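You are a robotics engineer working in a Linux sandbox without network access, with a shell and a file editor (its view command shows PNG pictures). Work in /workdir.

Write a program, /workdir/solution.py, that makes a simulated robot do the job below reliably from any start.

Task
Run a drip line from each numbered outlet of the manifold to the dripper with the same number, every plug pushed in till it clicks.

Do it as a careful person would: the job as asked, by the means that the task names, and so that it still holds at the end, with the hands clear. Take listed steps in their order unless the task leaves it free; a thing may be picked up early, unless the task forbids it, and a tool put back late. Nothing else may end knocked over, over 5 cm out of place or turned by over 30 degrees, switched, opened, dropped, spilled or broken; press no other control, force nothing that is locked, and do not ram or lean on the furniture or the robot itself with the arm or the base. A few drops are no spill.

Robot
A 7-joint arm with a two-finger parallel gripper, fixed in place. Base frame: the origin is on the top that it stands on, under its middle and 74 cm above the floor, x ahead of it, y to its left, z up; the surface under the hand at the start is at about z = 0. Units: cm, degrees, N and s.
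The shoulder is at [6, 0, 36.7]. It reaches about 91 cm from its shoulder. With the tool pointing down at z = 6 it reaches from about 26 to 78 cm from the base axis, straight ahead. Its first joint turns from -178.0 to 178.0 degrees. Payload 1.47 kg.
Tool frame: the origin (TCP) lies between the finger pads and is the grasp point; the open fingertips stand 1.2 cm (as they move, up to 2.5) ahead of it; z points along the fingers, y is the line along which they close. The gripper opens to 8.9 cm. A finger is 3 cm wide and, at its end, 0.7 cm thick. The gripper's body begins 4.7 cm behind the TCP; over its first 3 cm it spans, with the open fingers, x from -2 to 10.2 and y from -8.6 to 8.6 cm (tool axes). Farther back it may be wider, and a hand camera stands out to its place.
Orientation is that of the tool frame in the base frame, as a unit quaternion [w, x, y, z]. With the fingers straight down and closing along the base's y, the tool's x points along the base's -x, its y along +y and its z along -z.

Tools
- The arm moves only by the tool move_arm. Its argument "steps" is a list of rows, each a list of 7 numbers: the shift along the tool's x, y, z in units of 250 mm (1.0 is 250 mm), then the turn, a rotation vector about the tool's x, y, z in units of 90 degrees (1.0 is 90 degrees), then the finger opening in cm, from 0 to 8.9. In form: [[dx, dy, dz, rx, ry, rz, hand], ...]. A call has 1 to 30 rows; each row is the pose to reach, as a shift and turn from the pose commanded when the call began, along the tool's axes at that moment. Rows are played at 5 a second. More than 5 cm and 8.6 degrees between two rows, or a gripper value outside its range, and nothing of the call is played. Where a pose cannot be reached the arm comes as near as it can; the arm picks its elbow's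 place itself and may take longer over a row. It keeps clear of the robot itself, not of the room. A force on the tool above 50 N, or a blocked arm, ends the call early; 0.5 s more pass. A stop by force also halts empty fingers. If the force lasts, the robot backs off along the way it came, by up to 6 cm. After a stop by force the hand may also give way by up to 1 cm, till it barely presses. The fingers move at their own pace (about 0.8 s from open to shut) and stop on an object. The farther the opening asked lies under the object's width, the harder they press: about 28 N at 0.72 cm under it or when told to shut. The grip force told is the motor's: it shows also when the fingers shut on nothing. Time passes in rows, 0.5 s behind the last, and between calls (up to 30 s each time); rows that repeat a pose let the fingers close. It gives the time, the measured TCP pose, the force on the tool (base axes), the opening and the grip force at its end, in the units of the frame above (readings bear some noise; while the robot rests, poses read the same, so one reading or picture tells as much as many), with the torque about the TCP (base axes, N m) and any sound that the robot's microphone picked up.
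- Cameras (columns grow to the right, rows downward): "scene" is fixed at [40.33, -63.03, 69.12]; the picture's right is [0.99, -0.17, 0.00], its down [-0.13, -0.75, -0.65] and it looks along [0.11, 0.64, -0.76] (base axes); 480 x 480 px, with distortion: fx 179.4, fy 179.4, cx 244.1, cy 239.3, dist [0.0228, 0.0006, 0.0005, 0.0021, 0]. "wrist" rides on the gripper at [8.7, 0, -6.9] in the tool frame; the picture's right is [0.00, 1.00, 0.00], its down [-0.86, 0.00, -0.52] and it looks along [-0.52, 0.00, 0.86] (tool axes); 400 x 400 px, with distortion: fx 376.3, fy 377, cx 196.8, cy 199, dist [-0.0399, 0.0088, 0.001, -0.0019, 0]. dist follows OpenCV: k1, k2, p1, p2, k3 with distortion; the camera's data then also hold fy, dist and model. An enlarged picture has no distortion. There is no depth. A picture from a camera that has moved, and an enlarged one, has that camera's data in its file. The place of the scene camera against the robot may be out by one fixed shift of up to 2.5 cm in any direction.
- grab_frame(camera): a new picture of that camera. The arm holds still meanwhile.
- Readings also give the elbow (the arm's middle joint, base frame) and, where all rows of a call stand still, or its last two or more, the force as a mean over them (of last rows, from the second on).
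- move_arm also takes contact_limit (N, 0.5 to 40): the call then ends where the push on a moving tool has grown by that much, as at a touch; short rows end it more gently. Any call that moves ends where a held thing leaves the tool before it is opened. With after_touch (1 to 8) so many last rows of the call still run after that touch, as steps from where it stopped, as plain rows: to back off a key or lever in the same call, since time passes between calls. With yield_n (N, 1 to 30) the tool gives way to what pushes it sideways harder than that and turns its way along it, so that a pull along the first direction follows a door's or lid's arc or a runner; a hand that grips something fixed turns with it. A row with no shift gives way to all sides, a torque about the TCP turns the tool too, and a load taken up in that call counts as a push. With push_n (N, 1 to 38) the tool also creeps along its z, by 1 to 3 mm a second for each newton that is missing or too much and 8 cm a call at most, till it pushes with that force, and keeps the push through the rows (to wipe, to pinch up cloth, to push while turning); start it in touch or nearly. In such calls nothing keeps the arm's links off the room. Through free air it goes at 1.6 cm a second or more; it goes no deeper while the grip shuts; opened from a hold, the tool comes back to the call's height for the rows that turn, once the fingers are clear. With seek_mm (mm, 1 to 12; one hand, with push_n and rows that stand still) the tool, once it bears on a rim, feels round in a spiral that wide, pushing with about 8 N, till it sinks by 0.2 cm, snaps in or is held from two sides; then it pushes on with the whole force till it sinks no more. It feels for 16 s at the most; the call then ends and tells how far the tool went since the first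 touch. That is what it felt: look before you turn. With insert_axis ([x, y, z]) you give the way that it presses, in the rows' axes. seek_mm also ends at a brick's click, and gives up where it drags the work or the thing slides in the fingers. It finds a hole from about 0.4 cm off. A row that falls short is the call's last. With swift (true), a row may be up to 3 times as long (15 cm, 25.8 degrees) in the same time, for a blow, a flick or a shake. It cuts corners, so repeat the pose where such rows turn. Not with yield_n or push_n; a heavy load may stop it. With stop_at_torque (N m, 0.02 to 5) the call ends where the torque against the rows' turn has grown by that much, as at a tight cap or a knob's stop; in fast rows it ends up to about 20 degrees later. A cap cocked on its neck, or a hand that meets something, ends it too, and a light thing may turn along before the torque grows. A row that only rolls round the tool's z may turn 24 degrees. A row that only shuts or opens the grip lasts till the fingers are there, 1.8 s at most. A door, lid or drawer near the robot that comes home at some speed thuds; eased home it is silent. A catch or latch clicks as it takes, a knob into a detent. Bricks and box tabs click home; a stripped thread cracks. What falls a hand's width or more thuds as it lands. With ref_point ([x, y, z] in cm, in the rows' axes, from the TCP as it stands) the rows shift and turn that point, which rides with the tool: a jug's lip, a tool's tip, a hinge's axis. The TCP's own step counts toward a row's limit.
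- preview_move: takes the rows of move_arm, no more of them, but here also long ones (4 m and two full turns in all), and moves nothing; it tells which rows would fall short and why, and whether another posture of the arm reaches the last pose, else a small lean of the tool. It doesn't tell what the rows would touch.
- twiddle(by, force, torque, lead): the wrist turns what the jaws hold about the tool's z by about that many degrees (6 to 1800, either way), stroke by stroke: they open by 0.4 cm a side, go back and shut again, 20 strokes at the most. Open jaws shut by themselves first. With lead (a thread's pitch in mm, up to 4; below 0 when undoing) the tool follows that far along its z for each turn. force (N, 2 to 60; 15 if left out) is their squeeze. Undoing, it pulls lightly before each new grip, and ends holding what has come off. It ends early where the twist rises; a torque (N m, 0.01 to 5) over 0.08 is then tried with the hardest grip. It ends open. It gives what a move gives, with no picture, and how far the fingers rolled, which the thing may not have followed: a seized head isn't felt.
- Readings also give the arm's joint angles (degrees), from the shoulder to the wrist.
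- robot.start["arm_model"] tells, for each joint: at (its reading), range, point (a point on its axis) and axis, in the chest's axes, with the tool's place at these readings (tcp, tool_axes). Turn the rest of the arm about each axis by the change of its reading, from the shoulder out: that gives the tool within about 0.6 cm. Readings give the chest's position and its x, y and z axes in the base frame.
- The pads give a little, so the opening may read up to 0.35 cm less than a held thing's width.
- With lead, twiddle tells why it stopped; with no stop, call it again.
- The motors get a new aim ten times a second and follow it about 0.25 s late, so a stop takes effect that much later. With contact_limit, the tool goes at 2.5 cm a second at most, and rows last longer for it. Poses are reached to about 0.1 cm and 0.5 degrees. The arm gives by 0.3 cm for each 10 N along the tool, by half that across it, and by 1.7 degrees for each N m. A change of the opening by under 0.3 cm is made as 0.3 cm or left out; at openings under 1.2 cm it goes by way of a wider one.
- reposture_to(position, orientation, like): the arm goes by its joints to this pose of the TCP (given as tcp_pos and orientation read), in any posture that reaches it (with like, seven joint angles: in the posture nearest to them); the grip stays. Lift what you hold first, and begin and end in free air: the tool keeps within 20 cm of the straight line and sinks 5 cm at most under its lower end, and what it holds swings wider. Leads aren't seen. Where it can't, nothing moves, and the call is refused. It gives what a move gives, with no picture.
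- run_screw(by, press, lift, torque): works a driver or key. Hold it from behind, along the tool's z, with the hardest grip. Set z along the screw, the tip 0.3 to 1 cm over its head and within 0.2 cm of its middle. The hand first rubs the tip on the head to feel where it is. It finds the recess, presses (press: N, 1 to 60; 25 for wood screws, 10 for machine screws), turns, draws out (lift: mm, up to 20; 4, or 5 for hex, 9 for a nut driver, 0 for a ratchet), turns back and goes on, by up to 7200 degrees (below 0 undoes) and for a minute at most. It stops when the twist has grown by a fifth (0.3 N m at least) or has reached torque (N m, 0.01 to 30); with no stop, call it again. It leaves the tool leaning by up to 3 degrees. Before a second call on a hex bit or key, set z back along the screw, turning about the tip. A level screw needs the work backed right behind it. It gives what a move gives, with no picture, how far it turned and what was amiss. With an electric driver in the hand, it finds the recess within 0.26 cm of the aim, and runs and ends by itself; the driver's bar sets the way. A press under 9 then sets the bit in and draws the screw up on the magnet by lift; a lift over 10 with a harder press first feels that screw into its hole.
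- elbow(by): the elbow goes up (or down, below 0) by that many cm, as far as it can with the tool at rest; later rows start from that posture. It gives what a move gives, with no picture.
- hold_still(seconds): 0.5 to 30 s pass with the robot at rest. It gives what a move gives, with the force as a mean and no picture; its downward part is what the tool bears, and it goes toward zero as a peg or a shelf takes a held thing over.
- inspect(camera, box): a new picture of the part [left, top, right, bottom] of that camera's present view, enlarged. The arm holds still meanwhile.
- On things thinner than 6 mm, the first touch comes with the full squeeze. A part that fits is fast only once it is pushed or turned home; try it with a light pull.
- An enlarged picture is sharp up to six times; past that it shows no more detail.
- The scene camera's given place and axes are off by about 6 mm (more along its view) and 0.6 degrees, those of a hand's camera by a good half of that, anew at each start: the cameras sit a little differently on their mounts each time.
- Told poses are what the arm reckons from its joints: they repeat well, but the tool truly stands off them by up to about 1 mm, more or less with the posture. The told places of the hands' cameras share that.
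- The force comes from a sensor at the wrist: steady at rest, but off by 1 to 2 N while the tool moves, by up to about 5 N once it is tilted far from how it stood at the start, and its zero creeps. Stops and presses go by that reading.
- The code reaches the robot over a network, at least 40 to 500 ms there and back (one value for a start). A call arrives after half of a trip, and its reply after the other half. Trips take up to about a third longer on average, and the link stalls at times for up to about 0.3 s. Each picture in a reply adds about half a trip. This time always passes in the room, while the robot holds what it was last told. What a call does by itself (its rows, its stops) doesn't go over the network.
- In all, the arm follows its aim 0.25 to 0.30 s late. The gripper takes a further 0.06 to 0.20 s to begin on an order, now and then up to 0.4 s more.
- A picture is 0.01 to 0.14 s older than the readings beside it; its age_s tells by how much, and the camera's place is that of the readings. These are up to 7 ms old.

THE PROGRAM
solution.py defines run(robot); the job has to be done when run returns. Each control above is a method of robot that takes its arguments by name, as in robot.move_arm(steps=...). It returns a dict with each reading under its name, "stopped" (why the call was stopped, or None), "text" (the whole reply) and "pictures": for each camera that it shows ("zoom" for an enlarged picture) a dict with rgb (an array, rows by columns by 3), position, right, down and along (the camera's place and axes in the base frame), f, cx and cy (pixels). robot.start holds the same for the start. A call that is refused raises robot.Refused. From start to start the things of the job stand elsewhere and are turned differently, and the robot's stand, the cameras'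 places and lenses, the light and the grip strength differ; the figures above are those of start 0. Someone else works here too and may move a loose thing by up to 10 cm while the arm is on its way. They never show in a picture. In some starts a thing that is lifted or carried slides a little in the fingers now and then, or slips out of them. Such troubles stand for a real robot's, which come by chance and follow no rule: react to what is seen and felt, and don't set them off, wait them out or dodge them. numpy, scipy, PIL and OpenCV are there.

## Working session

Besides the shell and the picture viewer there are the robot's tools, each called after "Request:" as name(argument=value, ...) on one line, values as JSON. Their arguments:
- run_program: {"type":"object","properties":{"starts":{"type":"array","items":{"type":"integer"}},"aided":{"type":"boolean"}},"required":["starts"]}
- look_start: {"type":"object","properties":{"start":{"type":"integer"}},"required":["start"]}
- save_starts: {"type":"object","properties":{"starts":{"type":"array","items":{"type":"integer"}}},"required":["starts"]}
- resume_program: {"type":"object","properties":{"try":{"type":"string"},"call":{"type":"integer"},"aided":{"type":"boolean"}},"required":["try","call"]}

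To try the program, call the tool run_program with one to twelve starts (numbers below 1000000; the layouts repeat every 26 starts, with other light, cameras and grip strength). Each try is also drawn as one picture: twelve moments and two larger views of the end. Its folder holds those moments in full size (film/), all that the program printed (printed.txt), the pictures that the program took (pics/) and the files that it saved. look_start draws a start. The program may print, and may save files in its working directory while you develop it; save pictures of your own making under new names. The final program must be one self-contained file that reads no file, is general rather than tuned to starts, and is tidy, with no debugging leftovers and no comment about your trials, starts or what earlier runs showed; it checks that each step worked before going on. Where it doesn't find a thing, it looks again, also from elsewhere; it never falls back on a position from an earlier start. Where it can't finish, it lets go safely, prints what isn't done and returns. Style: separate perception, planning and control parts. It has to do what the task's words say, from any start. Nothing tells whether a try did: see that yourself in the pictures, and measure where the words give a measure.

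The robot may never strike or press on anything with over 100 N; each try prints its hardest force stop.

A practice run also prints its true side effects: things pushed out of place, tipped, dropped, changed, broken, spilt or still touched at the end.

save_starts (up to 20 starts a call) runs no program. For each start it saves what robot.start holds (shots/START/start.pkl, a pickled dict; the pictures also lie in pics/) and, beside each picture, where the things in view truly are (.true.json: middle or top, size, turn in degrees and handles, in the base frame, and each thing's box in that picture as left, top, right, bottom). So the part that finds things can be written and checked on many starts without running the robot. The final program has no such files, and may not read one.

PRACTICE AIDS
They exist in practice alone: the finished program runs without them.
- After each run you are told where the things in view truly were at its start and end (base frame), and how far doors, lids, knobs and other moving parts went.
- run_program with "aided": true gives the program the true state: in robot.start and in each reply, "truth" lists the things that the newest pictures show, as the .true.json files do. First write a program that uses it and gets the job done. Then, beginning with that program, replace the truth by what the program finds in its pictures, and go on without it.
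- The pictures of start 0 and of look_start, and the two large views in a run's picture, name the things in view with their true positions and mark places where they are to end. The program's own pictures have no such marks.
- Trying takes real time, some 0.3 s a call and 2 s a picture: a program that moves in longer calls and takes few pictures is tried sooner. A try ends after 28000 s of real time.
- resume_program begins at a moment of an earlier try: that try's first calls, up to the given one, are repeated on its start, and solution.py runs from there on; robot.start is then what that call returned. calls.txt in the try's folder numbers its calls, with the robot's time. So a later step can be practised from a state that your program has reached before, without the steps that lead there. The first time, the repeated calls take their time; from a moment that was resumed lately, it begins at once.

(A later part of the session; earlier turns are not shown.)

```bash
cd /workdir && cat src/c_table.py src/d_trace.py
```

```text
# ======================================================================================
# Perception: plugs and lines on the table
# ======================================================================================

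def disc(radius):
    return cv2.getStructuringElement(cv2.MORPH_ELLIPSE, (2 * radius + 1, 2 * radius + 1))


class TableMap:
    """The table from above, as shares of green plug and of black tube in each cell.

    All views must have been taken from one place. Things are mapped to where they appear on a
    level plane at the height of a lying plug.
    """

    def __init__(self, views, low, high, step):
        self.low, self.step, self.eye = np.array(low, float), step, views[0].origin
        x, y = (np.arange(low[k], high[k], step) for k in (0, 1))
        grid = np.stack(np.broadcast_arrays(x[:, None], y[None, :], PLUG_RADIUS), -1)
        margins = np.array([view.margin(grid) for view in views])
        shares = np.array([self.shares(view.sample(grid)) for view in views])
        best = np.take_along_axis(shares, margins.argmax(0)[None, None], 0)[0]
        self.green, self.tube, self.open = (best * (margins.max(0) > 0)).astype(np.float32)

    def shares(self, rgb):
        """Plug, tube and bare top, each from 0 to 1, judged against the top's own colour nearby."""
        rgb = cv2.GaussianBlur(rgb, (0, 0), 0.7)
        top = cv2.morphologyEx(cv2.GaussianBlur(rgb[..., 0], (0, 0), 0.2 / self.step), cv2.MORPH_CLOSE, disc(round(1.6 / self.step)))
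        top = np.maximum(cv2.GaussianBlur(top, (0, 0), 0.3 / self.step), 1.0)
        bright = rgb[..., 0] >= np.percentile(rgb[..., 0], 60)
        red, green, _ = np.median(rgb[bright], axis=0)
        hue = (rgb[..., 1] / green - rgb[..., 0] / red) * red / np.maximum(top, 0.6 * red)
        plug = np.clip((hue - 0.1) / 0.25, 0, 1) * (rgb[..., 1] > 1.15 * rgb[..., 2])
        dark = 1 - rgb[..., 0] / top + 2 * np.minimum(hue, 0)
        tube = np.clip((dark - 0.3) / 0.35, 0, 1) * (1 - plug)
        return plug, tube, np.clip((top / red - 0.45) / 0.2, 0, 1)

    def cell(self, points):
        """(column, row) of level points."""
        return ((np.asarray(points)[..., :2] - self.low) / self.step)[..., ::-1]

    def point(self, cell):
        return self.low + np.asarray(cell)[..., ::-1] * self.step

    def at(self, layer, points):
        """A layer's values at level points; zero off the map."""
        cells = np.rint(self.cell(points)).astype(int)
        inside = (cells >= 0).all(-1) & (cells < layer.shape[::-1]).all(-1)
        cells = np.where(inside[..., None], cells, 0)
        return layer[cells[..., 1], cells[..., 0]] * inside

    def erase(self, layer, corners):
        cv2.fillConvexPoly(layer, np.rint(self.cell(np.array(corners))).astype(np.int32), 0)

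    def appears(self, point):
        """Where a raised point shows on the map."""
        return (self.eye + (point - self.eye) * (self.eye[2] - PLUG_RADIUS) / (self.eye[2] - point[2]))[:2]


@dataclass(eq=False)
class Plug:
    """A plug as it shows on a TableMap; yaw points from its tip to its tail."""
    middle: np.ndarray
    yaw: float
    cover: float = 1.0      # the share of its outline that is green
    socket: Socket = None   # where it sits, if it isn't loose

    def along(self, distance):
        return self.middle + distance * heading(self.yaw)[:2]


def plug_outline(along, across, soft):
    """1 inside a plug, 0 outside, for points given along and across its axis."""
    half_width = np.interp(along, *zip(*PLUG_PROFILE))
    depth = np.minimum(half_width - np.abs(across), PLUG_LENGTH / 2 - np.abs(along))
    return np.clip(0.5 + depth / soft, 0, 1)


def plug_frame(points, middle, yaw):
    offset = points - middle
    return offset @ heading(yaw)[:2], offset @ heading(yaw + 90)[:2]


def match_plug(green, tube, step):
    """Cell, yaw and score of the best plug, with its tube behind it, in two windows of a map."""
    reach = round(3.6 / step)
    points = np.stack(np.mgrid[-reach:reach + 1, -reach:reach + 1], -1) * step
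    best = (None, 0.0, -1.0)
    for yaw in range(-180, 180, 10):
        along, across = plug_frame(points, 0.0, yaw)
        body = plug_outline(along, across, 0.25)
        rim = cv2.dilate(body, disc(round(0.35 / step))) - body
        stub = (np.abs(across) < 0.25) * ((along > 2.5) & (along < 3.5))
        score = cv2.filter2D(green, -1, (body - 0.35 * rim) / body.sum(), borderType=cv2.BORDER_CONSTANT)
        score += cv2.filter2D(tube, -1, 0.2 * stub / stub.sum(), borderType=cv2.BORDER_CONSTANT)
        _, top, _, cell = cv2.minMaxLoc(score)
        if top > best[2]:
            best = (np.array(cell), float(yaw), top)
    return best


def refine_plug(table, green, middle, yaw):
    """The plug whose outline fits the green cells round a rough pose best."""
    span = np.arange(-3.0, 3.01, table.step)
    points = table.point(np.rint(table.cell(middle + np.stack(np.meshgrid(span, span), -1).reshape(-1, 2))))
    along, across = plug_frame(points, middle, yaw)
    points = points[(np.abs(along) < 2.9) & (np.abs(across) < 1.0)]
    seen, hidden = table.at(green, points), table.at(table.tube, points)

    def misfit(pose):
        model = plug_outline(*plug_frame(points, pose[:2], pose[2]), 0.3)
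        return (model - seen) * np.where(model > seen, 1 - 0.6 * hidden, 1.0)

    pose = least_squares(misfit, np.r_[middle, yaw], x_scale=[1, 1, 30], diff_step=1e-4, max_nfev=15).x
    model = plug_outline(*plug_frame(points, pose[:2], pose[2]), 0.3)
    return Plug(pose[:2], wrap(pose[2]), float(model @ seen / max(model.sum(), 1e-6)))


def erase_plug(table, layer, plug, half_width=0.85):
    corners = [plug.along(along) + across * heading(plug.yaw + 90)[:2]
               for along, across in ((-2.6, -0.4), (-1.5, -half_width), (2.5, -half_width),
                                     (2.5, half_width), (-1.5, half_width), (-2.6, 0.4))]
    table.erase(layer, corners)


def erase_labels(table, layer, sockets):
    for socket in sockets:
        side = np.cross(UP, socket.normal)
        table.erase(layer, [table.appears(socket.hole + across * side + up * UP)
                            for across, up in ((-2, 1.0), (2, 1.0), (2, 6.0), (-2, 6.0))])


def find_seated_plug(table, green, socket):
    """The plug in a socket as it shows on the map, or None if it is gone."""
    middle, tail = (table.appears(socket.out(SEATED_DEPTH + along)) for along in (0.0, PLUG_LENGTH / 2))
    yaw = yaw_of(tail - middle)
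    rough = tail - PLUG_LENGTH / 2 * heading(yaw)[:2]
    plug = refine_plug(table, green, rough, yaw)
    if plug.cover < 0.55 or np.linalg.norm(plug.middle - rough) > 1.3 or abs(wrap(plug.yaw - yaw)) > 25:
        return None
    plug.socket = socket
    return plug


def find_plugs(table, green):
    """Loose plugs in a green layer of the map; the layer is used up."""
    plugs = []
    patches = cv2.dilate((green > 0.5).astype(np.uint8), disc(round(0.5 / table.step)))
    boxes = cv2.connectedComponentsWithStats(patches)[2]
    pad = round(1.5 / table.step)
    for left, top, width, height, _ in boxes[1:]:
        corner = np.maximum([left - pad, top - pad], 0)
        window = np.s_[corner[1]:top + height + pad, corner[0]:left + width + pad]
        for _ in range(6):
            if green[window].sum() * table.step ** 2 < 1.5:
                break
            cell, yaw, score = match_plug(green[window], table.tube[window], table.step)
            if score < 0.4:
                break
            plug = refine_plug(table, green, table.point(cell + corner), yaw)
            erase_plug(table, green, plug)
            if plug.cover > 0.4:
                plugs.append(plug)
    return plugs


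@dataclass(eq=False)
class Line:
    """A way that a tube may take on the map, from the tail of one plug to that of another."""
    ends: tuple
    path: np.ndarray
    cost: float

    def other(self, plug):
        return self.ends[1] if plug is self.ends[0] else self.ends[0]

    def path_from(self, plug):
        return self.path if plug is self.ends[0] else self.path[::-1]


TRACE_STEP = 0.75
TRACE_TURNS = np.arange(-36.0, 36.1, 6.0)


def miss_layer(table):
    """The cost of a tube passing each cell: none on a tube, a little where it could be hidden."""
    tube = cv2.GaussianBlur(table.tube, (0, 0), 0.17 / table.step)
    hidden = np.maximum(cv2.dilate(table.green, disc(1)), 1 - table.open)
    return np.minimum(np.clip(1.5 * (0.85 - tube), 0, None), 1.3 - 1.05 * hidden).astype(np.float32)


def follow_tube(table, miss, plug):
    """Beam search along the tube behind a plug. For each step: places, yaws, costs and parents."""
    side = heading(plug.yaw + 90)[:2]
    places = np.repeat(plug.along(PLUG_LENGTH / 2) + np.array([[-0.15], [0.0], [0.15]]) * side, 3, axis=0)
    yaws, bends, costs = plug.yaw + np.tile([-6.0, 0.0, 6.0], 3), np.zeros(9), np.zeros(9)
    steps = [(places, yaws, costs, None)]
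    for _ in range(round(1.22 * TUBE_LENGTH / TRACE_STEP)):
        parents = np.repeat(np.arange(len(costs)), len(TRACE_TURNS))
        turns = np.tile(TRACE_TURNS, len(costs))
        yaws = yaws[parents] + turns
        stride = TRACE_STEP * np.stack([np.cos(np.radians(yaws)), np.sin(np.radians(yaws))], -1)
        missed = sum(1.3 - table.at(1.3 - miss, places[parents] + share * stride) for share in (0.5, 1.0)) / 2
        costs = costs[parents] + missed + (turns / 36) ** 2 + 0.5 * ((turns - bends[parents]) / 36) ** 2
        places = places[parents] + stride
        order = np.argsort(costs)
        order = order[costs[order] < costs[order[0]] + 7]
        bins = np.rint(np.c_[places[order] / 0.2, yaws[order] % 360 / 9]).astype(np.int64) @ [1 << 22, 1 << 8, 1]
        keep = order[np.sort(np.unique(bins, return_index=True)[1])][:1200]
        places, yaws, bends, costs = places[keep], yaws[keep], turns[keep], costs[keep]
        steps.append((places, yaws, costs, parents[keep]))
    return steps


def path_to(steps, count, index):
    path = []
    for places, _, _, parents in steps[count::-1]:
        path.append(places[index])
        index = None if parents is None else parents[index]
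    return np.array(path[::-1])


def apparent_length(table, a, b):
    """A tube that hangs from sockets is nearer to the camera and looks longer."""
    height = (TUBE_RADIUS, 1.3, 3.0)[(a.socket is not None) + (b.socket is not None)]
    return TUBE_LENGTH * (table.eye[2] - PLUG_RADIUS) / (table.eye[2] - height)


def lines_between(table, steps, a, b):
    """The cheapest ways, of about the right length, by which the search from a arrives at b."""
    tail, lines = b.along(PLUG_LENGTH / 2), []
    for count in range(len(steps) * 2 // 3, len(steps)):
        places, yaws, costs, _ = steps[count]
        short, aside = plug_frame(places, tail, b.yaw)
        error = count * TRACE_STEP + short - apparent_length(table, a, b)
        total = costs + (aside / 0.35) ** 2 + (wrap(yaws - b.yaw - 180) / 30) ** 2 + np.minimum((error / 1.3) ** 2, 1.5 * np.abs(error))
        total[(np.abs(short - 0.2) > TRACE_STEP / 2) | (np.abs(aside) > 0.8)] = np.inf
        best = int(np.argmin(total))
        if np.isfinite(total[best]):
            lines.append(Line((a, b), path_to(steps, count, best), float(total[best])))
    distinct = []
    for line in sorted(lines, key=lambda item: item.cost):
        if all(cKDTree(other.path).query(line.path)[0].max() > 1.0 for other in distinct):
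            distinct.append(line)
    return distinct[:2]


def trace_lines(table, plugs, expected):
    """Which plugs belong together: ways to explain the tubes on the map, the best one first.

    Each is a (cost, lines) pair. expected holds pairs of sockets that were joined on purpose.
    """
    miss = miss_layer(table)
    searches = {plug: follow_tube(table, miss, plug) for plug in plugs}
    options = [line for a in plugs for b in plugs if a is not b for line in lines_between(table, searches[a], a, b)]
    for line in options:
        line.cost -= 4.0 * ({end.socket for end in line.ends} in expected)
    cells = np.argwhere((table.tube * table.open)[::2, ::2] > 0.8) * 2
    marks = table.point(cells[:, ::-1])
    dense = {line: np.concatenate([line.path, (line.path[1:] + line.path[:-1]) / 2]) for line in options}
    covers = {line: cKDTree(dense[line]).query(marks, distance_upper_bound=1)[0] < 0.42 for line in options}
    worth = 1.2 * (2 * table.step) ** 2
    solutions = []

    def extend(free, lines, cost, covered):
        if not free:
            solutions.append((cost - worth * covered.sum(), lines))
            return
        fitting = [line for line in options if free[0] in line.ends and line.other(free[0]) in free]
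        for line in sorted(fitting, key=lambda item: item.cost)[:5]:
            rest = [plug for plug in free if plug not in line.ends]
            extend(rest, lines + [line], cost + line.cost, covered | covers[line])
        extend(free[1:], lines, cost + 4.0, covered)

    extend(list(plugs), [], 0.0, np.zeros(len(marks), bool))
    return sorted(solutions, key=lambda item: item[0])


@dataclass
class Scene:
    """What lies on the table: all plugs, and the ways to join them by lines, the best one first."""
    table: TableMap
    plugs: list
    readings: list

    @property
    def lines(self):

    def plug_in(self, socket):
        return next((plug for plug in self.plugs if plug.socket is socket), None)

    def line_of(self, plug, lines=None):
        return next((line for line in (self.lines if lines is None else lines) if plug in line.ends), None)

    def mate(self, socket):
        """The plug at the other end of the line that sticks in this socket, or None."""
        line = self.line_of(self.plug_in(socket))
        return line and line.other(self.plug_in(socket))

    def certainty(self, plug):
        """How much worse the best reading is that gives this plug another mate."""
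        def mate(lines):
            line = self.line_of(plug, lines)
            return line and line.other(plug)

        best = mate(self.lines)
        rivals = (cost - self.readings[0][0] for cost, lines in self.readings if mate(lines) is not best)
        return next(rivals, np.inf) if best else 0.0


def read_scene(views, sockets, pairs):
    """Map the strip of table in front of the sockets, find the plugs and follow the lines."""
    holes = np.array([socket.hole for socket in sockets])
    face = np.median(holes[:, 0])
    table = TableMap(views, [face - 6, holes[:, 1].min() - 24], [face + 47, holes[:, 1].max() + 24], 0.125)
    erase_labels(table, table.green, sockets)
    green = table.green.copy()
    seated = list(filter(None, (find_seated_plug(table, green, socket) for socket in sockets if socket.filled)))
    for plug in seated:
        erase_plug(table, green, plug, 1.0)
    green[round(42 / table.step):] = 0
    loose = sorted(find_plugs(table, green), key=lambda plug: -plug.cover)[:len(sockets) + 2 - len(seated)]
    joined = [set(pair) for pair in pairs if all(socket.filled for socket in pair)]
    return Scene(table, seated + loose, trace_lines(table, seated + loose, joined))


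def read_spot(view, place, sockets):
    """A fine map of the table round a place."""
    table = TableMap([view], place[:2] - 6.0, place[:2] + 6.0, 0.08)
    erase_labels(table, table.green, sockets)
    return table


def find_again(table, plug):
    """The loose plug on a fine map that is where this one was seen, or None."""
    near = [found for found in find_plugs(table, table.green.copy())
            if np.linalg.norm(found.middle - plug.middle) < 2.5 and abs(wrap(found.yaw - plug.yaw)) < 35]
    return min(near, key=lambda found: np.linalg.norm(found.middle - plug.middle), default=None)
```

```bash
cd /workdir && cat src/e_close.py src/f_plan.py
```

```text
# ======================================================================================
# Perception: close range
# ======================================================================================

def find_hole(view, socket):
    """The middle of the white ring round a socket's hole, or None."""
    step, side = 0.025, np.cross(UP, socket.normal)
    grid = patch_grid(socket.hole, side, UP, 1.0, 1.2, step)
    white = view.sample(grid).min(-1)
    radius = np.hypot(*np.mgrid[-17:18, -17:18]) * step
    ring = np.exp(-((radius - HOLE_RADIUS) / 0.03) ** 2)
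    round_it = np.exp(-((np.abs(radius - HOLE_RADIUS) - 0.09) / 0.03) ** 2)
    kernel = (ring / ring.sum() - round_it / round_it.sum()).astype(np.float32)
    score = cv2.matchTemplate(np.minimum(white, 3 * np.median(white)), kernel, cv2.TM_CCORR)
    _, best, _, (column, row) = cv2.minMaxLoc(score)
    if best < 0.3 * np.median(white):
        return None
    ray = unit(grid[row + 17, column + 17] - view.origin)
    return view.origin + ray * ((socket.hole - view.origin) @ ray)


def plug_ends(view, middle, axis):
    """Pixels of the tip and of the tail of the plug between the fingers, or None.

    The tail is sought on the plug's axis alone, where its tube hides any other plug behind it.
    """
    red, green, blue = cv2.GaussianBlur(view.rgb, (0, 0), 1.2).transpose(2, 0, 1)
    mask = ((green > 1.4 * red + 5) & (green > 1.15 * blue)).astype(np.uint8)
    mask = cv2.morphologyEx(cv2.morphologyEx(mask, cv2.MORPH_OPEN, disc(2)), cv2.MORPH_CLOSE, np.ones((9, 1)))
    scale = view.focal[0] / np.linalg.norm(middle - view.origin)
    column, row = view.project(middle + PLUG_LENGTH / 2 * axis)
    aside = np.abs(np.arange(mask.shape[1]) - column) / scale
    if aside.min() > 0.05:
        return None
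    core = np.r_[False, mask[:, aside < 0.07].mean(1) > 0.5, False]
    runs = np.flatnonzero(np.diff(core)).reshape(-1, 2)
    runs = runs[(runs[:, 1] - runs[:, 0] > 1.8 * scale) & (runs[:, 1] > row + 1.5 * scale)]
    if not len(runs):
        return None
    first, last = runs[0]
    _, labels = cv2.connectedComponents(mask * (aside < 0.8))
    rows, columns = np.nonzero(labels == labels[(first + last) // 2, aside < 0.07].max())
    if first == 0 or rows.max() >= len(mask) - 1:
        return None
    tip = np.array([columns[rows > rows.max() - 0.15 * scale].mean(), rows.max() + 0.5])
    return tip, np.array([column, first - 0.5])


@dataclass
class Hold:
    """A plug in the fingers: its middle in the tool frame, and the angle by which its tip hangs down."""
    middle: np.ndarray
    dip: float = 0.0

    @property
    def axis(self):
        """From the tip to the tail."""
        return heading(self.dip)[[0, 2, 1]] * [1, 1, -1]

    @property
    def tip(self):
        return self.middle - PLUG_LENGTH / 2 * self.axis

    def marks(self):
        """The two points that plug_ends sees."""
        top = np.cross([0.0, 1.0, 0.0], self.axis)
        return np.array([self.tip + TIP_RADIUS * top, self.tip + PLUG_LENGTH * self.axis + TAIL_MARK * top])


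def measure_hold(view, taken, touching=None):
    """How the plug sits in the fingers, or None if it isn't seen there.

    One picture leaves the distance open. That follows from how the plug was taken off the table
    or, if its tip is touching a socket's face, from that face.
    """
    ends = plug_ends(view, view.from_tool(taken.middle), view.tool @ taken.axis)
    if ends is None:
        return None

    def misfit(pose):
        hold = Hold(pose[:3], pose[3])
        seen = (view.project(view.from_tool(hold.marks())) - ends).ravel()[[0, 1, 3]] / 1.5
        raised = taken.middle[2] - hold.middle[2] - 1.2 * abs(hold.axis[2])
        doubts = np.array([(hold.middle[0] - taken.middle[0]) / 0.12, raised / 0.1, hold.dip / 4])
        face = 0.0 if touching is None else (view.from_tool(hold.tip) - touching.hole) @ touching.normal / 0.03
        return np.r_[seen, np.sign(doubts) * np.sqrt(2 * np.log1p(doubts ** 2 / 2)), face]

    fits = [least_squares(misfit, np.r_[taken.middle - up * UP, 0.5], x_scale=[1, 1, 1, 20], max_nfev=60)
            for up in (0.0, 0.8)]
    pose = min(fits, key=lambda fit: fit.cost).x
    return Hold(pose[:3], float(pose[3]))


def tip_miss(view, hold, socket):
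    """How far from the hole's middle the plug meets the face that it touches, or None."""
    ends = plug_ends(view, view.from_tool(hold.middle), view.tool @ hold.axis)
    if ends is None:
        return None
    meets = view.on_plane(ends[0], socket.hole, socket.normal) + TIP_RADIUS * view.tool[:, 2]
    return float(np.linalg.norm(meets - socket.hole))


def seat_depth(view, socket):
    """How far the middle of a released plug stands out from its socket, or None if it isn't there."""
    ends = plug_ends(view, socket.out(SEATED_DEPTH), socket.normal)
    if ends is None:
        return None
    top = unit(np.cross(view.tool[:, 1], socket.normal))
    tail = view.on_plane(ends[1], socket.hole + TAIL_MARK * top, top)
    depth = (tail - socket.hole) @ socket.normal - PLUG_LENGTH / 2
    return float(depth) if 0.5 < depth < 2.3 else None

# ======================================================================================
# Planning: poses
# ======================================================================================

GRIP_DEPTH = 2.0        # a held plug's axis ahead of the TCP
CARRY_HEIGHT = 10.0     # of the TCP: the fingertips pass over plugged-in lines
FREE_HEIGHT = 18.5      # of the TCP: the hand passes over everything
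OVERVIEW_PLACE = np.array([20.0, 0.0, 50.0])    # from the foot of the row's middle
RELEASE_GAP = 4.4       # wide enough that a springy tube doesn't wedge between the fingers


def reach_left(tcp, axes):
    """By how much the arm could still stretch at this pose."""
    wrist = tcp - WRIST_BACK * axes[:, 2] - SHOULDER
    along = wrist @ axes[:, 2]
    return ARM_LENGTH - np.hypot(along, np.linalg.norm(wrist - along * axes[:, 2]) - WRIST_SIDE)


def camera_pose(eye, axes):
    return eye - axes @ CAMERA_PLACE, axes


def front_pose(target, distance, elevation):
    """A view of a point from the side away from the robot, swung round as far as reach needs."""
    for swing in range(0, 61, 5):
        axes = tool_axes(-np.sign(target[1]) * swing, 90 - elevation - CAMERA_TILT)
        pose = camera_pose(target - distance * axes @ CAMERA_AXES[:, 2], axes)
        if reach_left(*pose) > 4:
            break
    return pose


def overview_poses(sockets, shift):
    """Three views from one place that pan along the strip of table in front of the sockets."""
    holes = np.array([socket.hole for socket in sockets])
    middle = np.r_[(holes.min(0) + holes.max(0))[:2] / 2, 0.0]
    eye = middle + OVERVIEW_PLACE + shift
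    back = np.degrees(np.arctan2(eye[0] - middle[0] + 5, eye[2])) - 21
    pan = np.degrees(np.arctan2(-shift[1], eye[2])) / 2
    return [camera_pose(eye, tool_axes(0, back - CAMERA_TILT, pan + roll)) for roll in (-28, 0, 28)]


def spot_pose(place, yaw):
    """A view from low and right above a place, with the hand turned as it will take hold there."""
    eye = np.r_[place[:2], 28.0]
    for pitch in range(-17, -50, -4):
        tcp, axes = camera_pose(eye, tool_axes(yaw, pitch))
        if reach_left(tcp, axes) > 2:
            break
    else:
        tcp, axes = camera_pose(eye, tool_axes(yaw_of(eye - SHOULDER), -CAMERA_TILT))
    wrist = (tcp - WRIST_BACK * axes[:, 2] - SHOULDER) * [1, 1, 0]
    return tcp + unit(wrist) * max(0.0, 17 - np.linalg.norm(wrist)), axes


def socket_axes(socket):
    """The hand's orientation at a socket: upright, or rolled about the plug as far as reach needs."""
    for roll in range(0, 40, 2):
        axes = tool_axes(yaw_of(socket.normal), 0, np.sign(socket.hole[1]) * roll)
        if reach_left(socket.out(5.0) - GRIP_DEPTH * axes[:, 2], axes) > 3:
            break
    return axes


def entry_pose(socket, hold, clearance):
    """The pose that puts the held plug on the socket's axis, its tip short of the face."""
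    dip = np.clip(hold.dip - np.clip(hold.dip, -1.5, 1.5), -4, 15)
    axes = socket_axes(socket) @ turn_matrix([0, -dip, 0])
    return socket.out(clearance) - axes @ hold.tip, axes


def fit_to_enter(hold):
    """Whether a plug held like this can be pushed home before the fingers meet the face."""
    return -1.9 < hold.middle[0] < -0.45 and -0.3 < hold.middle[2] < 2.4 and -12 < hold.dip < 18


# ======================================================================================
# Planning: where to take hold
# ======================================================================================

@dataclass
class Grasp:
    tcp: np.ndarray
    axes: np.ndarray
    gap: float
    blocked: float          # cm² of tubes where the fingers come down; they make for a shallow grip
    hold: Hold = None


def area_under(table, layer, middle, yaw, along, across):
    """The area of a layer within two strips, mirrored about a line through middle."""
    step = 0.1
    a, b = np.arange(along[0], along[1], step), np.arange(across[0], across[1], step)
    points = middle + a[:, None, None] * heading(yaw)[:2] + np.r_[b, -b][None, :, None] * heading(yaw + 90)[:2]
    return float(np.sum(table.at(layer, points) > 0.7)) * step ** 2


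def other_plugs(table, plug):
    green = table.green.copy()
    erase_plug(table, green, plug, 1.0)
    return green


def clutter(table, plug, path):
    """All that lies on the table, but for this plug and this much of its tube."""
    layer = np.maximum(other_plugs(table, plug), table.tube)
    cv2.polylines(layer, [np.rint(table.cell(path)).astype(np.int32)], False, 0, round(1.0 / table.step))
    return layer


def hand_fits(tcp, axes, gap, sockets):
    """Whether the hand, down at the table, keeps off the row of sockets and the plugs in it."""
    for socket in sockets:
        local = socket.normal @ axes
        body = min(-2.2 * local[0], 10.2 * local[0]) - 6.0 * abs(local[1]) - 4.7 * local[2]
        fingers = -1.6 * abs(local[0]) - (gap / 2 + 2.5) * abs(local[1])
        if abs((tcp - socket.hole) @ np.cross(UP, socket.normal)) < 12 and (tcp - socket.hole) @ socket.normal + min(body, fingers) < 0.15:
            return False
        if socket.filled:
            spine = (socket.out(np.linspace(0, 4.5, 10)[:, None]) - tcp) @ axes
            if np.any((np.abs(spine[:, 0]) < 2.3) & (np.abs(spine[:, 1]) < gap / 2 + 3.2)):
                return False
    return True


def plug_pose(middle, yaw, back):
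    """The hand round a lying plug, this far behind its middle, and how it will hold it; or None."""
    for roll in (0, 3, 6):
        axes = tool_axes(yaw, 0, roll * np.sign((middle - SHOULDER[:2]) @ heading(yaw + 90)[:2]))
        hold = Hold(np.array([-back, 0.0, GRIP_DEPTH + 0.025 * roll]))
        tcp = np.r_[middle, PLUG_RADIUS] - axes @ hold.middle
        if reach_left(tcp, axes) > 1.2:
            return tcp, axes, hold
    return None


def plug_grasp(table, plug, sockets):
    """The best way to take a loose plug from above, or None if it is covered or out of the hand's way."""
    if abs(plug.yaw) > 125 or area_under(table, table.tube, plug.middle, plug.yaw, (-1.1, 1.5), (0.05, 0.3)) > 0.1:
        return None
    green, best = other_plugs(table, plug), None
    for gap, back in product((2.3, 1.9), (1.0, 1.2, 0.8, 1.45)):
        pose = plug_pose(plug.middle, plug.yaw, back)
        if pose is None or not hand_fits(*pose[:2], gap, sockets):
            continue
        fingers = ((back - FINGER_WIDTH / 2 - 0.1, back + FINGER_WIDTH / 2 + 0.15), (0.8, gap / 2 + FINGER_THICKNESS + 0.15))
        blocked = area_under(table, table.tube, plug.middle, plug.yaw, *fingers)
        if area_under(table, green, plug.middle, plug.yaw, *fingers) < 0.1 and (best is None or blocked < 0.05 < best.blocked):
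            best = Grasp(*pose[:2], gap, blocked, pose[2])
    return best


def resting_place(scene, transfer, tcp, yaw, sockets):
    """A free place near the hand to lay the transfer's plug down."""
    table, face = scene.table, np.median([socket.hole[0] for socket in sockets])
    layer = clutter(table, transfer.plug, transfer.line.path)
    places = [np.array([x, y]) for x in np.arange(face + 11, face + 24, 1.5) for y in tcp[1] + np.arange(-9, 9.1, 1.5)]

    def cost(place):
        crowded = area_under(table, layer, place, yaw, (-3.6, 2.2), (0.05, 3.0))
        stretched = max(0.0, 3 - reach_left(np.r_[place, CARRY_HEIGHT], tool_axes(yaw)))
        return 3 * crowded + 10 * stretched + 0.3 * np.linalg.norm(place - tcp[:2]) + 0.1 * np.linalg.norm(place - transfer.plug.middle)

    return min(places, key=cost)


def tube_pose(place, yaw, height):
    """Fingertips at this height astride a tube, the hand leaning as far as reach needs."""
    yaw = wrap(2 * yaw) / 2
    outward = unit(np.r_[place[:2] - SHOULDER[:2], 0.0])
    for lean in range(0, 25, 4):
        axes = tool_axes(yaw, -lean * (outward @ heading(yaw)), 0.3 * lean * (outward @ heading(yaw + 90)))
        tips = np.r_[place[:2], height + 1.5 * abs(axes[2, 0]) + 0.8 * abs(axes[2, 1])]
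        tcp = tips - FINGER_REACH * axes[:, 2]
        if reach_left(tcp, axes) > 1.5:
            return tcp, axes
    return None


def tube_blocked(table, layer, place, yaw):
    return area_under(table, layer, place, yaw, (-1.65, 1.7), (0.6, 1.75))


def tube_grasp(table, place, yaw, sockets):
    """The best way to pinch the tube that runs about there, or None."""
    layer, options = np.maximum(table.green, table.tube), []
    for along, aside, turn in product((0.0, -0.8, 0.8), np.arange(-0.9, 0.91, 0.15), range(-24, 25, 6)):
        middle = place + along * heading(yaw)[:2] + aside * heading(yaw + 90)[:2]
        on_tube = area_under(table, table.tube, middle, yaw + turn, (-1.5, 1.5), (0.05, 0.3)) / 1.8
        if on_tube > 0.7:
            blocked = tube_blocked(table, layer, middle, yaw + turn)
            options.append((3 * blocked - on_tube + 0.1 * abs(aside) + 0.02 * abs(along), blocked, middle, yaw + turn))
    for _, blocked, middle, direction in sorted(options, key=lambda option: option[0]):
        pose = tube_pose(middle, direction, 0.06)
        if pose and hand_fits(*pose, 1.6, sockets):
            return Grasp(*pose, 1.6, blocked)
    return None


# ======================================================================================
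# Planning: what to do next
# ======================================================================================

@dataclass
class Transfer:
    """Take this plug to that socket."""
    plug: Plug
    line: Line
    socket: Socket
    cost: float = 0.0


@dataclass
class Drag:
    """Pinch a tube at a place and move it, so that its plug comes to lie in the open."""
    place: np.ndarray
    yaw: float
    move: np.ndarray
    turn: float
    lift: float
    cost: float


class Setbacks:
    """Places where taking hold led nowhere, so that other ways are tried next."""

    def __init__(self):
        self.places = []

    def add(self, place):
        self.places.append(np.array(place[:2]))

    def near(self, place):
        return sum(np.linalg.norm(place[:2] - other) < 1.5 for other in self.places)


def partner(socket, pairs):
    return next(b if a is socket else a for a, b in pairs if socket in (a, b))


def open_ends(sockets, pairs):
    """Sockets that hold a plug while their partners are empty."""
    return [socket for socket in sockets if socket.filled and not partner(socket, pairs).filled]


def unproven(scene, pairs):
    """Filled pairs of sockets that the scene doesn't show to be joined by one line."""
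    return [(a, b) for a, b in pairs if a.filled and b.filled and not (scene.mate(a) and scene.mate(a).socket is b)]


def misrouted(scene, pairs):
    """Those of them where a line is clearly seen to lead elsewhere."""
    return [pair for pair in unproven(scene, pairs)
            if all(scene.plug_in(socket) for socket in pair)
            and any(scene.certainty(scene.plug_in(socket)) > 2 for socket in pair)]


def plan_transfers(scene, sockets, pairs, setbacks):
    """Transfers that would advance the job, the best one first. A begun line is finished first."""
    begun = open_ends(sockets, pairs)
    transfers = []
    for socket in begun:
        mate = scene.mate(socket)
        if mate and mate.socket is None:
            transfers.append(Transfer(mate, scene.line_of(mate), partner(socket, pairs)))
    empty = [pair for pair in pairs if not any(socket.filled for socket in pair)]
    if empty and not begun:
        transfers = first_transfers(scene, min(empty, key=lambda pair: pair[0].hole[1] + pair[1].hole[1]))
    for transfer in transfers:
        grasp = plug_grasp(scene.table, transfer.plug, sockets)
        transfer.cost += 40 * setbacks.near(transfer.plug.middle) + (100 if grasp is None else 20 * min(grasp.blocked, 1.0))
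    return sorted(transfers, key=lambda transfer: transfer.cost)


def first_transfers(scene, pair):
    """Ways to begin a line between a pair of sockets.

    Lines are used up from the side where the work begins, so that few get buried. Each end goes
    to the socket on its own side, and best away from its mate, which then trails in the open.
    """
    transfers = []
    for line in scene.lines:
        if all(end.socket is None for end in line.ends):
            ends = sorted(line.ends, key=lambda end: end.middle[1])
            for plug, socket, outward in zip(ends, sorted(pair, key=lambda s: s.hole[1]), (-1, 1)):
                travel = outward * (socket.hole[1] - plug.middle[1])
                cost = np.mean(line.path[:, 1]) + 1.2 * np.clip(12 - travel, 0, 30) + 0.3 * max(travel - 25, 0)
                transfers.append(Transfer(plug, line, socket, cost))
    return transfers


def plan_drag(scene, transfer, sockets, setbacks):
    """The best Drag that frees the transfer's plug, or None."""
    table, plug = scene.table, transfer.plug
    path, anchor = transfer.line.path_from(plug), transfer.line.other(plug).socket
    others = clutter(table, plug, path[:32])
    face = np.median([socket.hole[0] for socket in sockets])
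    turn = float(np.clip(-plug.yaw, -50, 50)) if abs(plug.yaw) > 70 else 0.0
    swing = Rotation.from_euler("z", turn, degrees=True).as_matrix()[:2, :2]
    drags = []
    for index in range(3, 26):
        place, yaw = path[index], yaw_of(path[index + 2] - path[index - 2])
        pose = tube_pose(place, yaw, 0.06)
        if pose is None or not hand_fits(*pose, 1.6, sockets):
            continue
        base = 30 * tube_blocked(table, np.maximum(table.green, table.tube), place, yaw) + 0.3 * index + 8 * setbacks.near(place)
        for distance, angle in product((5, 7, 9, 12, 15), range(-75, 76, 25)):
            move = distance * heading(plug.yaw + angle)[:2]
            lands = place + move + swing @ (plug.middle - place)
            slack = np.inf if anchor is None else (len(path) - index) * TRACE_STEP - np.linalg.norm(place + move - anchor.out(6)[:2])
            end = tube_pose(place + move, yaw + turn, 0.06)
            if (slack < 5 or not face + 7 < lands[0] < face + 24 or (place + move)[0] > face + 30
                    or reach_left(np.r_[lands, 2.7], tool_axes(0)) < 3.5 or not (end and hand_fits(*end, RELEASE_GAP, sockets))):
                continue
            crowded = area_under(table, others, lands, plug.yaw + turn, (-2.6, 3.2), (0.05, 2.9))
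            swept = area_under(table, others, place, yaw_of(move), (-2.0, distance + 2.0), (0.05, 2.6)) > 0.3
            landing = area_under(table, others, place + move, yaw + turn, (-1.8, 1.8), (0.05, 2.0))
            cost = base + 5 * crowded + 3 * landing + 4 * swept + 0.25 * distance + 0.03 * abs(angle)
            drags.append(Drag(place, yaw, move, turn, 6.0 if swept else 1.0, cost))
    return min(drags, key=lambda drag: drag.cost, default=None)
```

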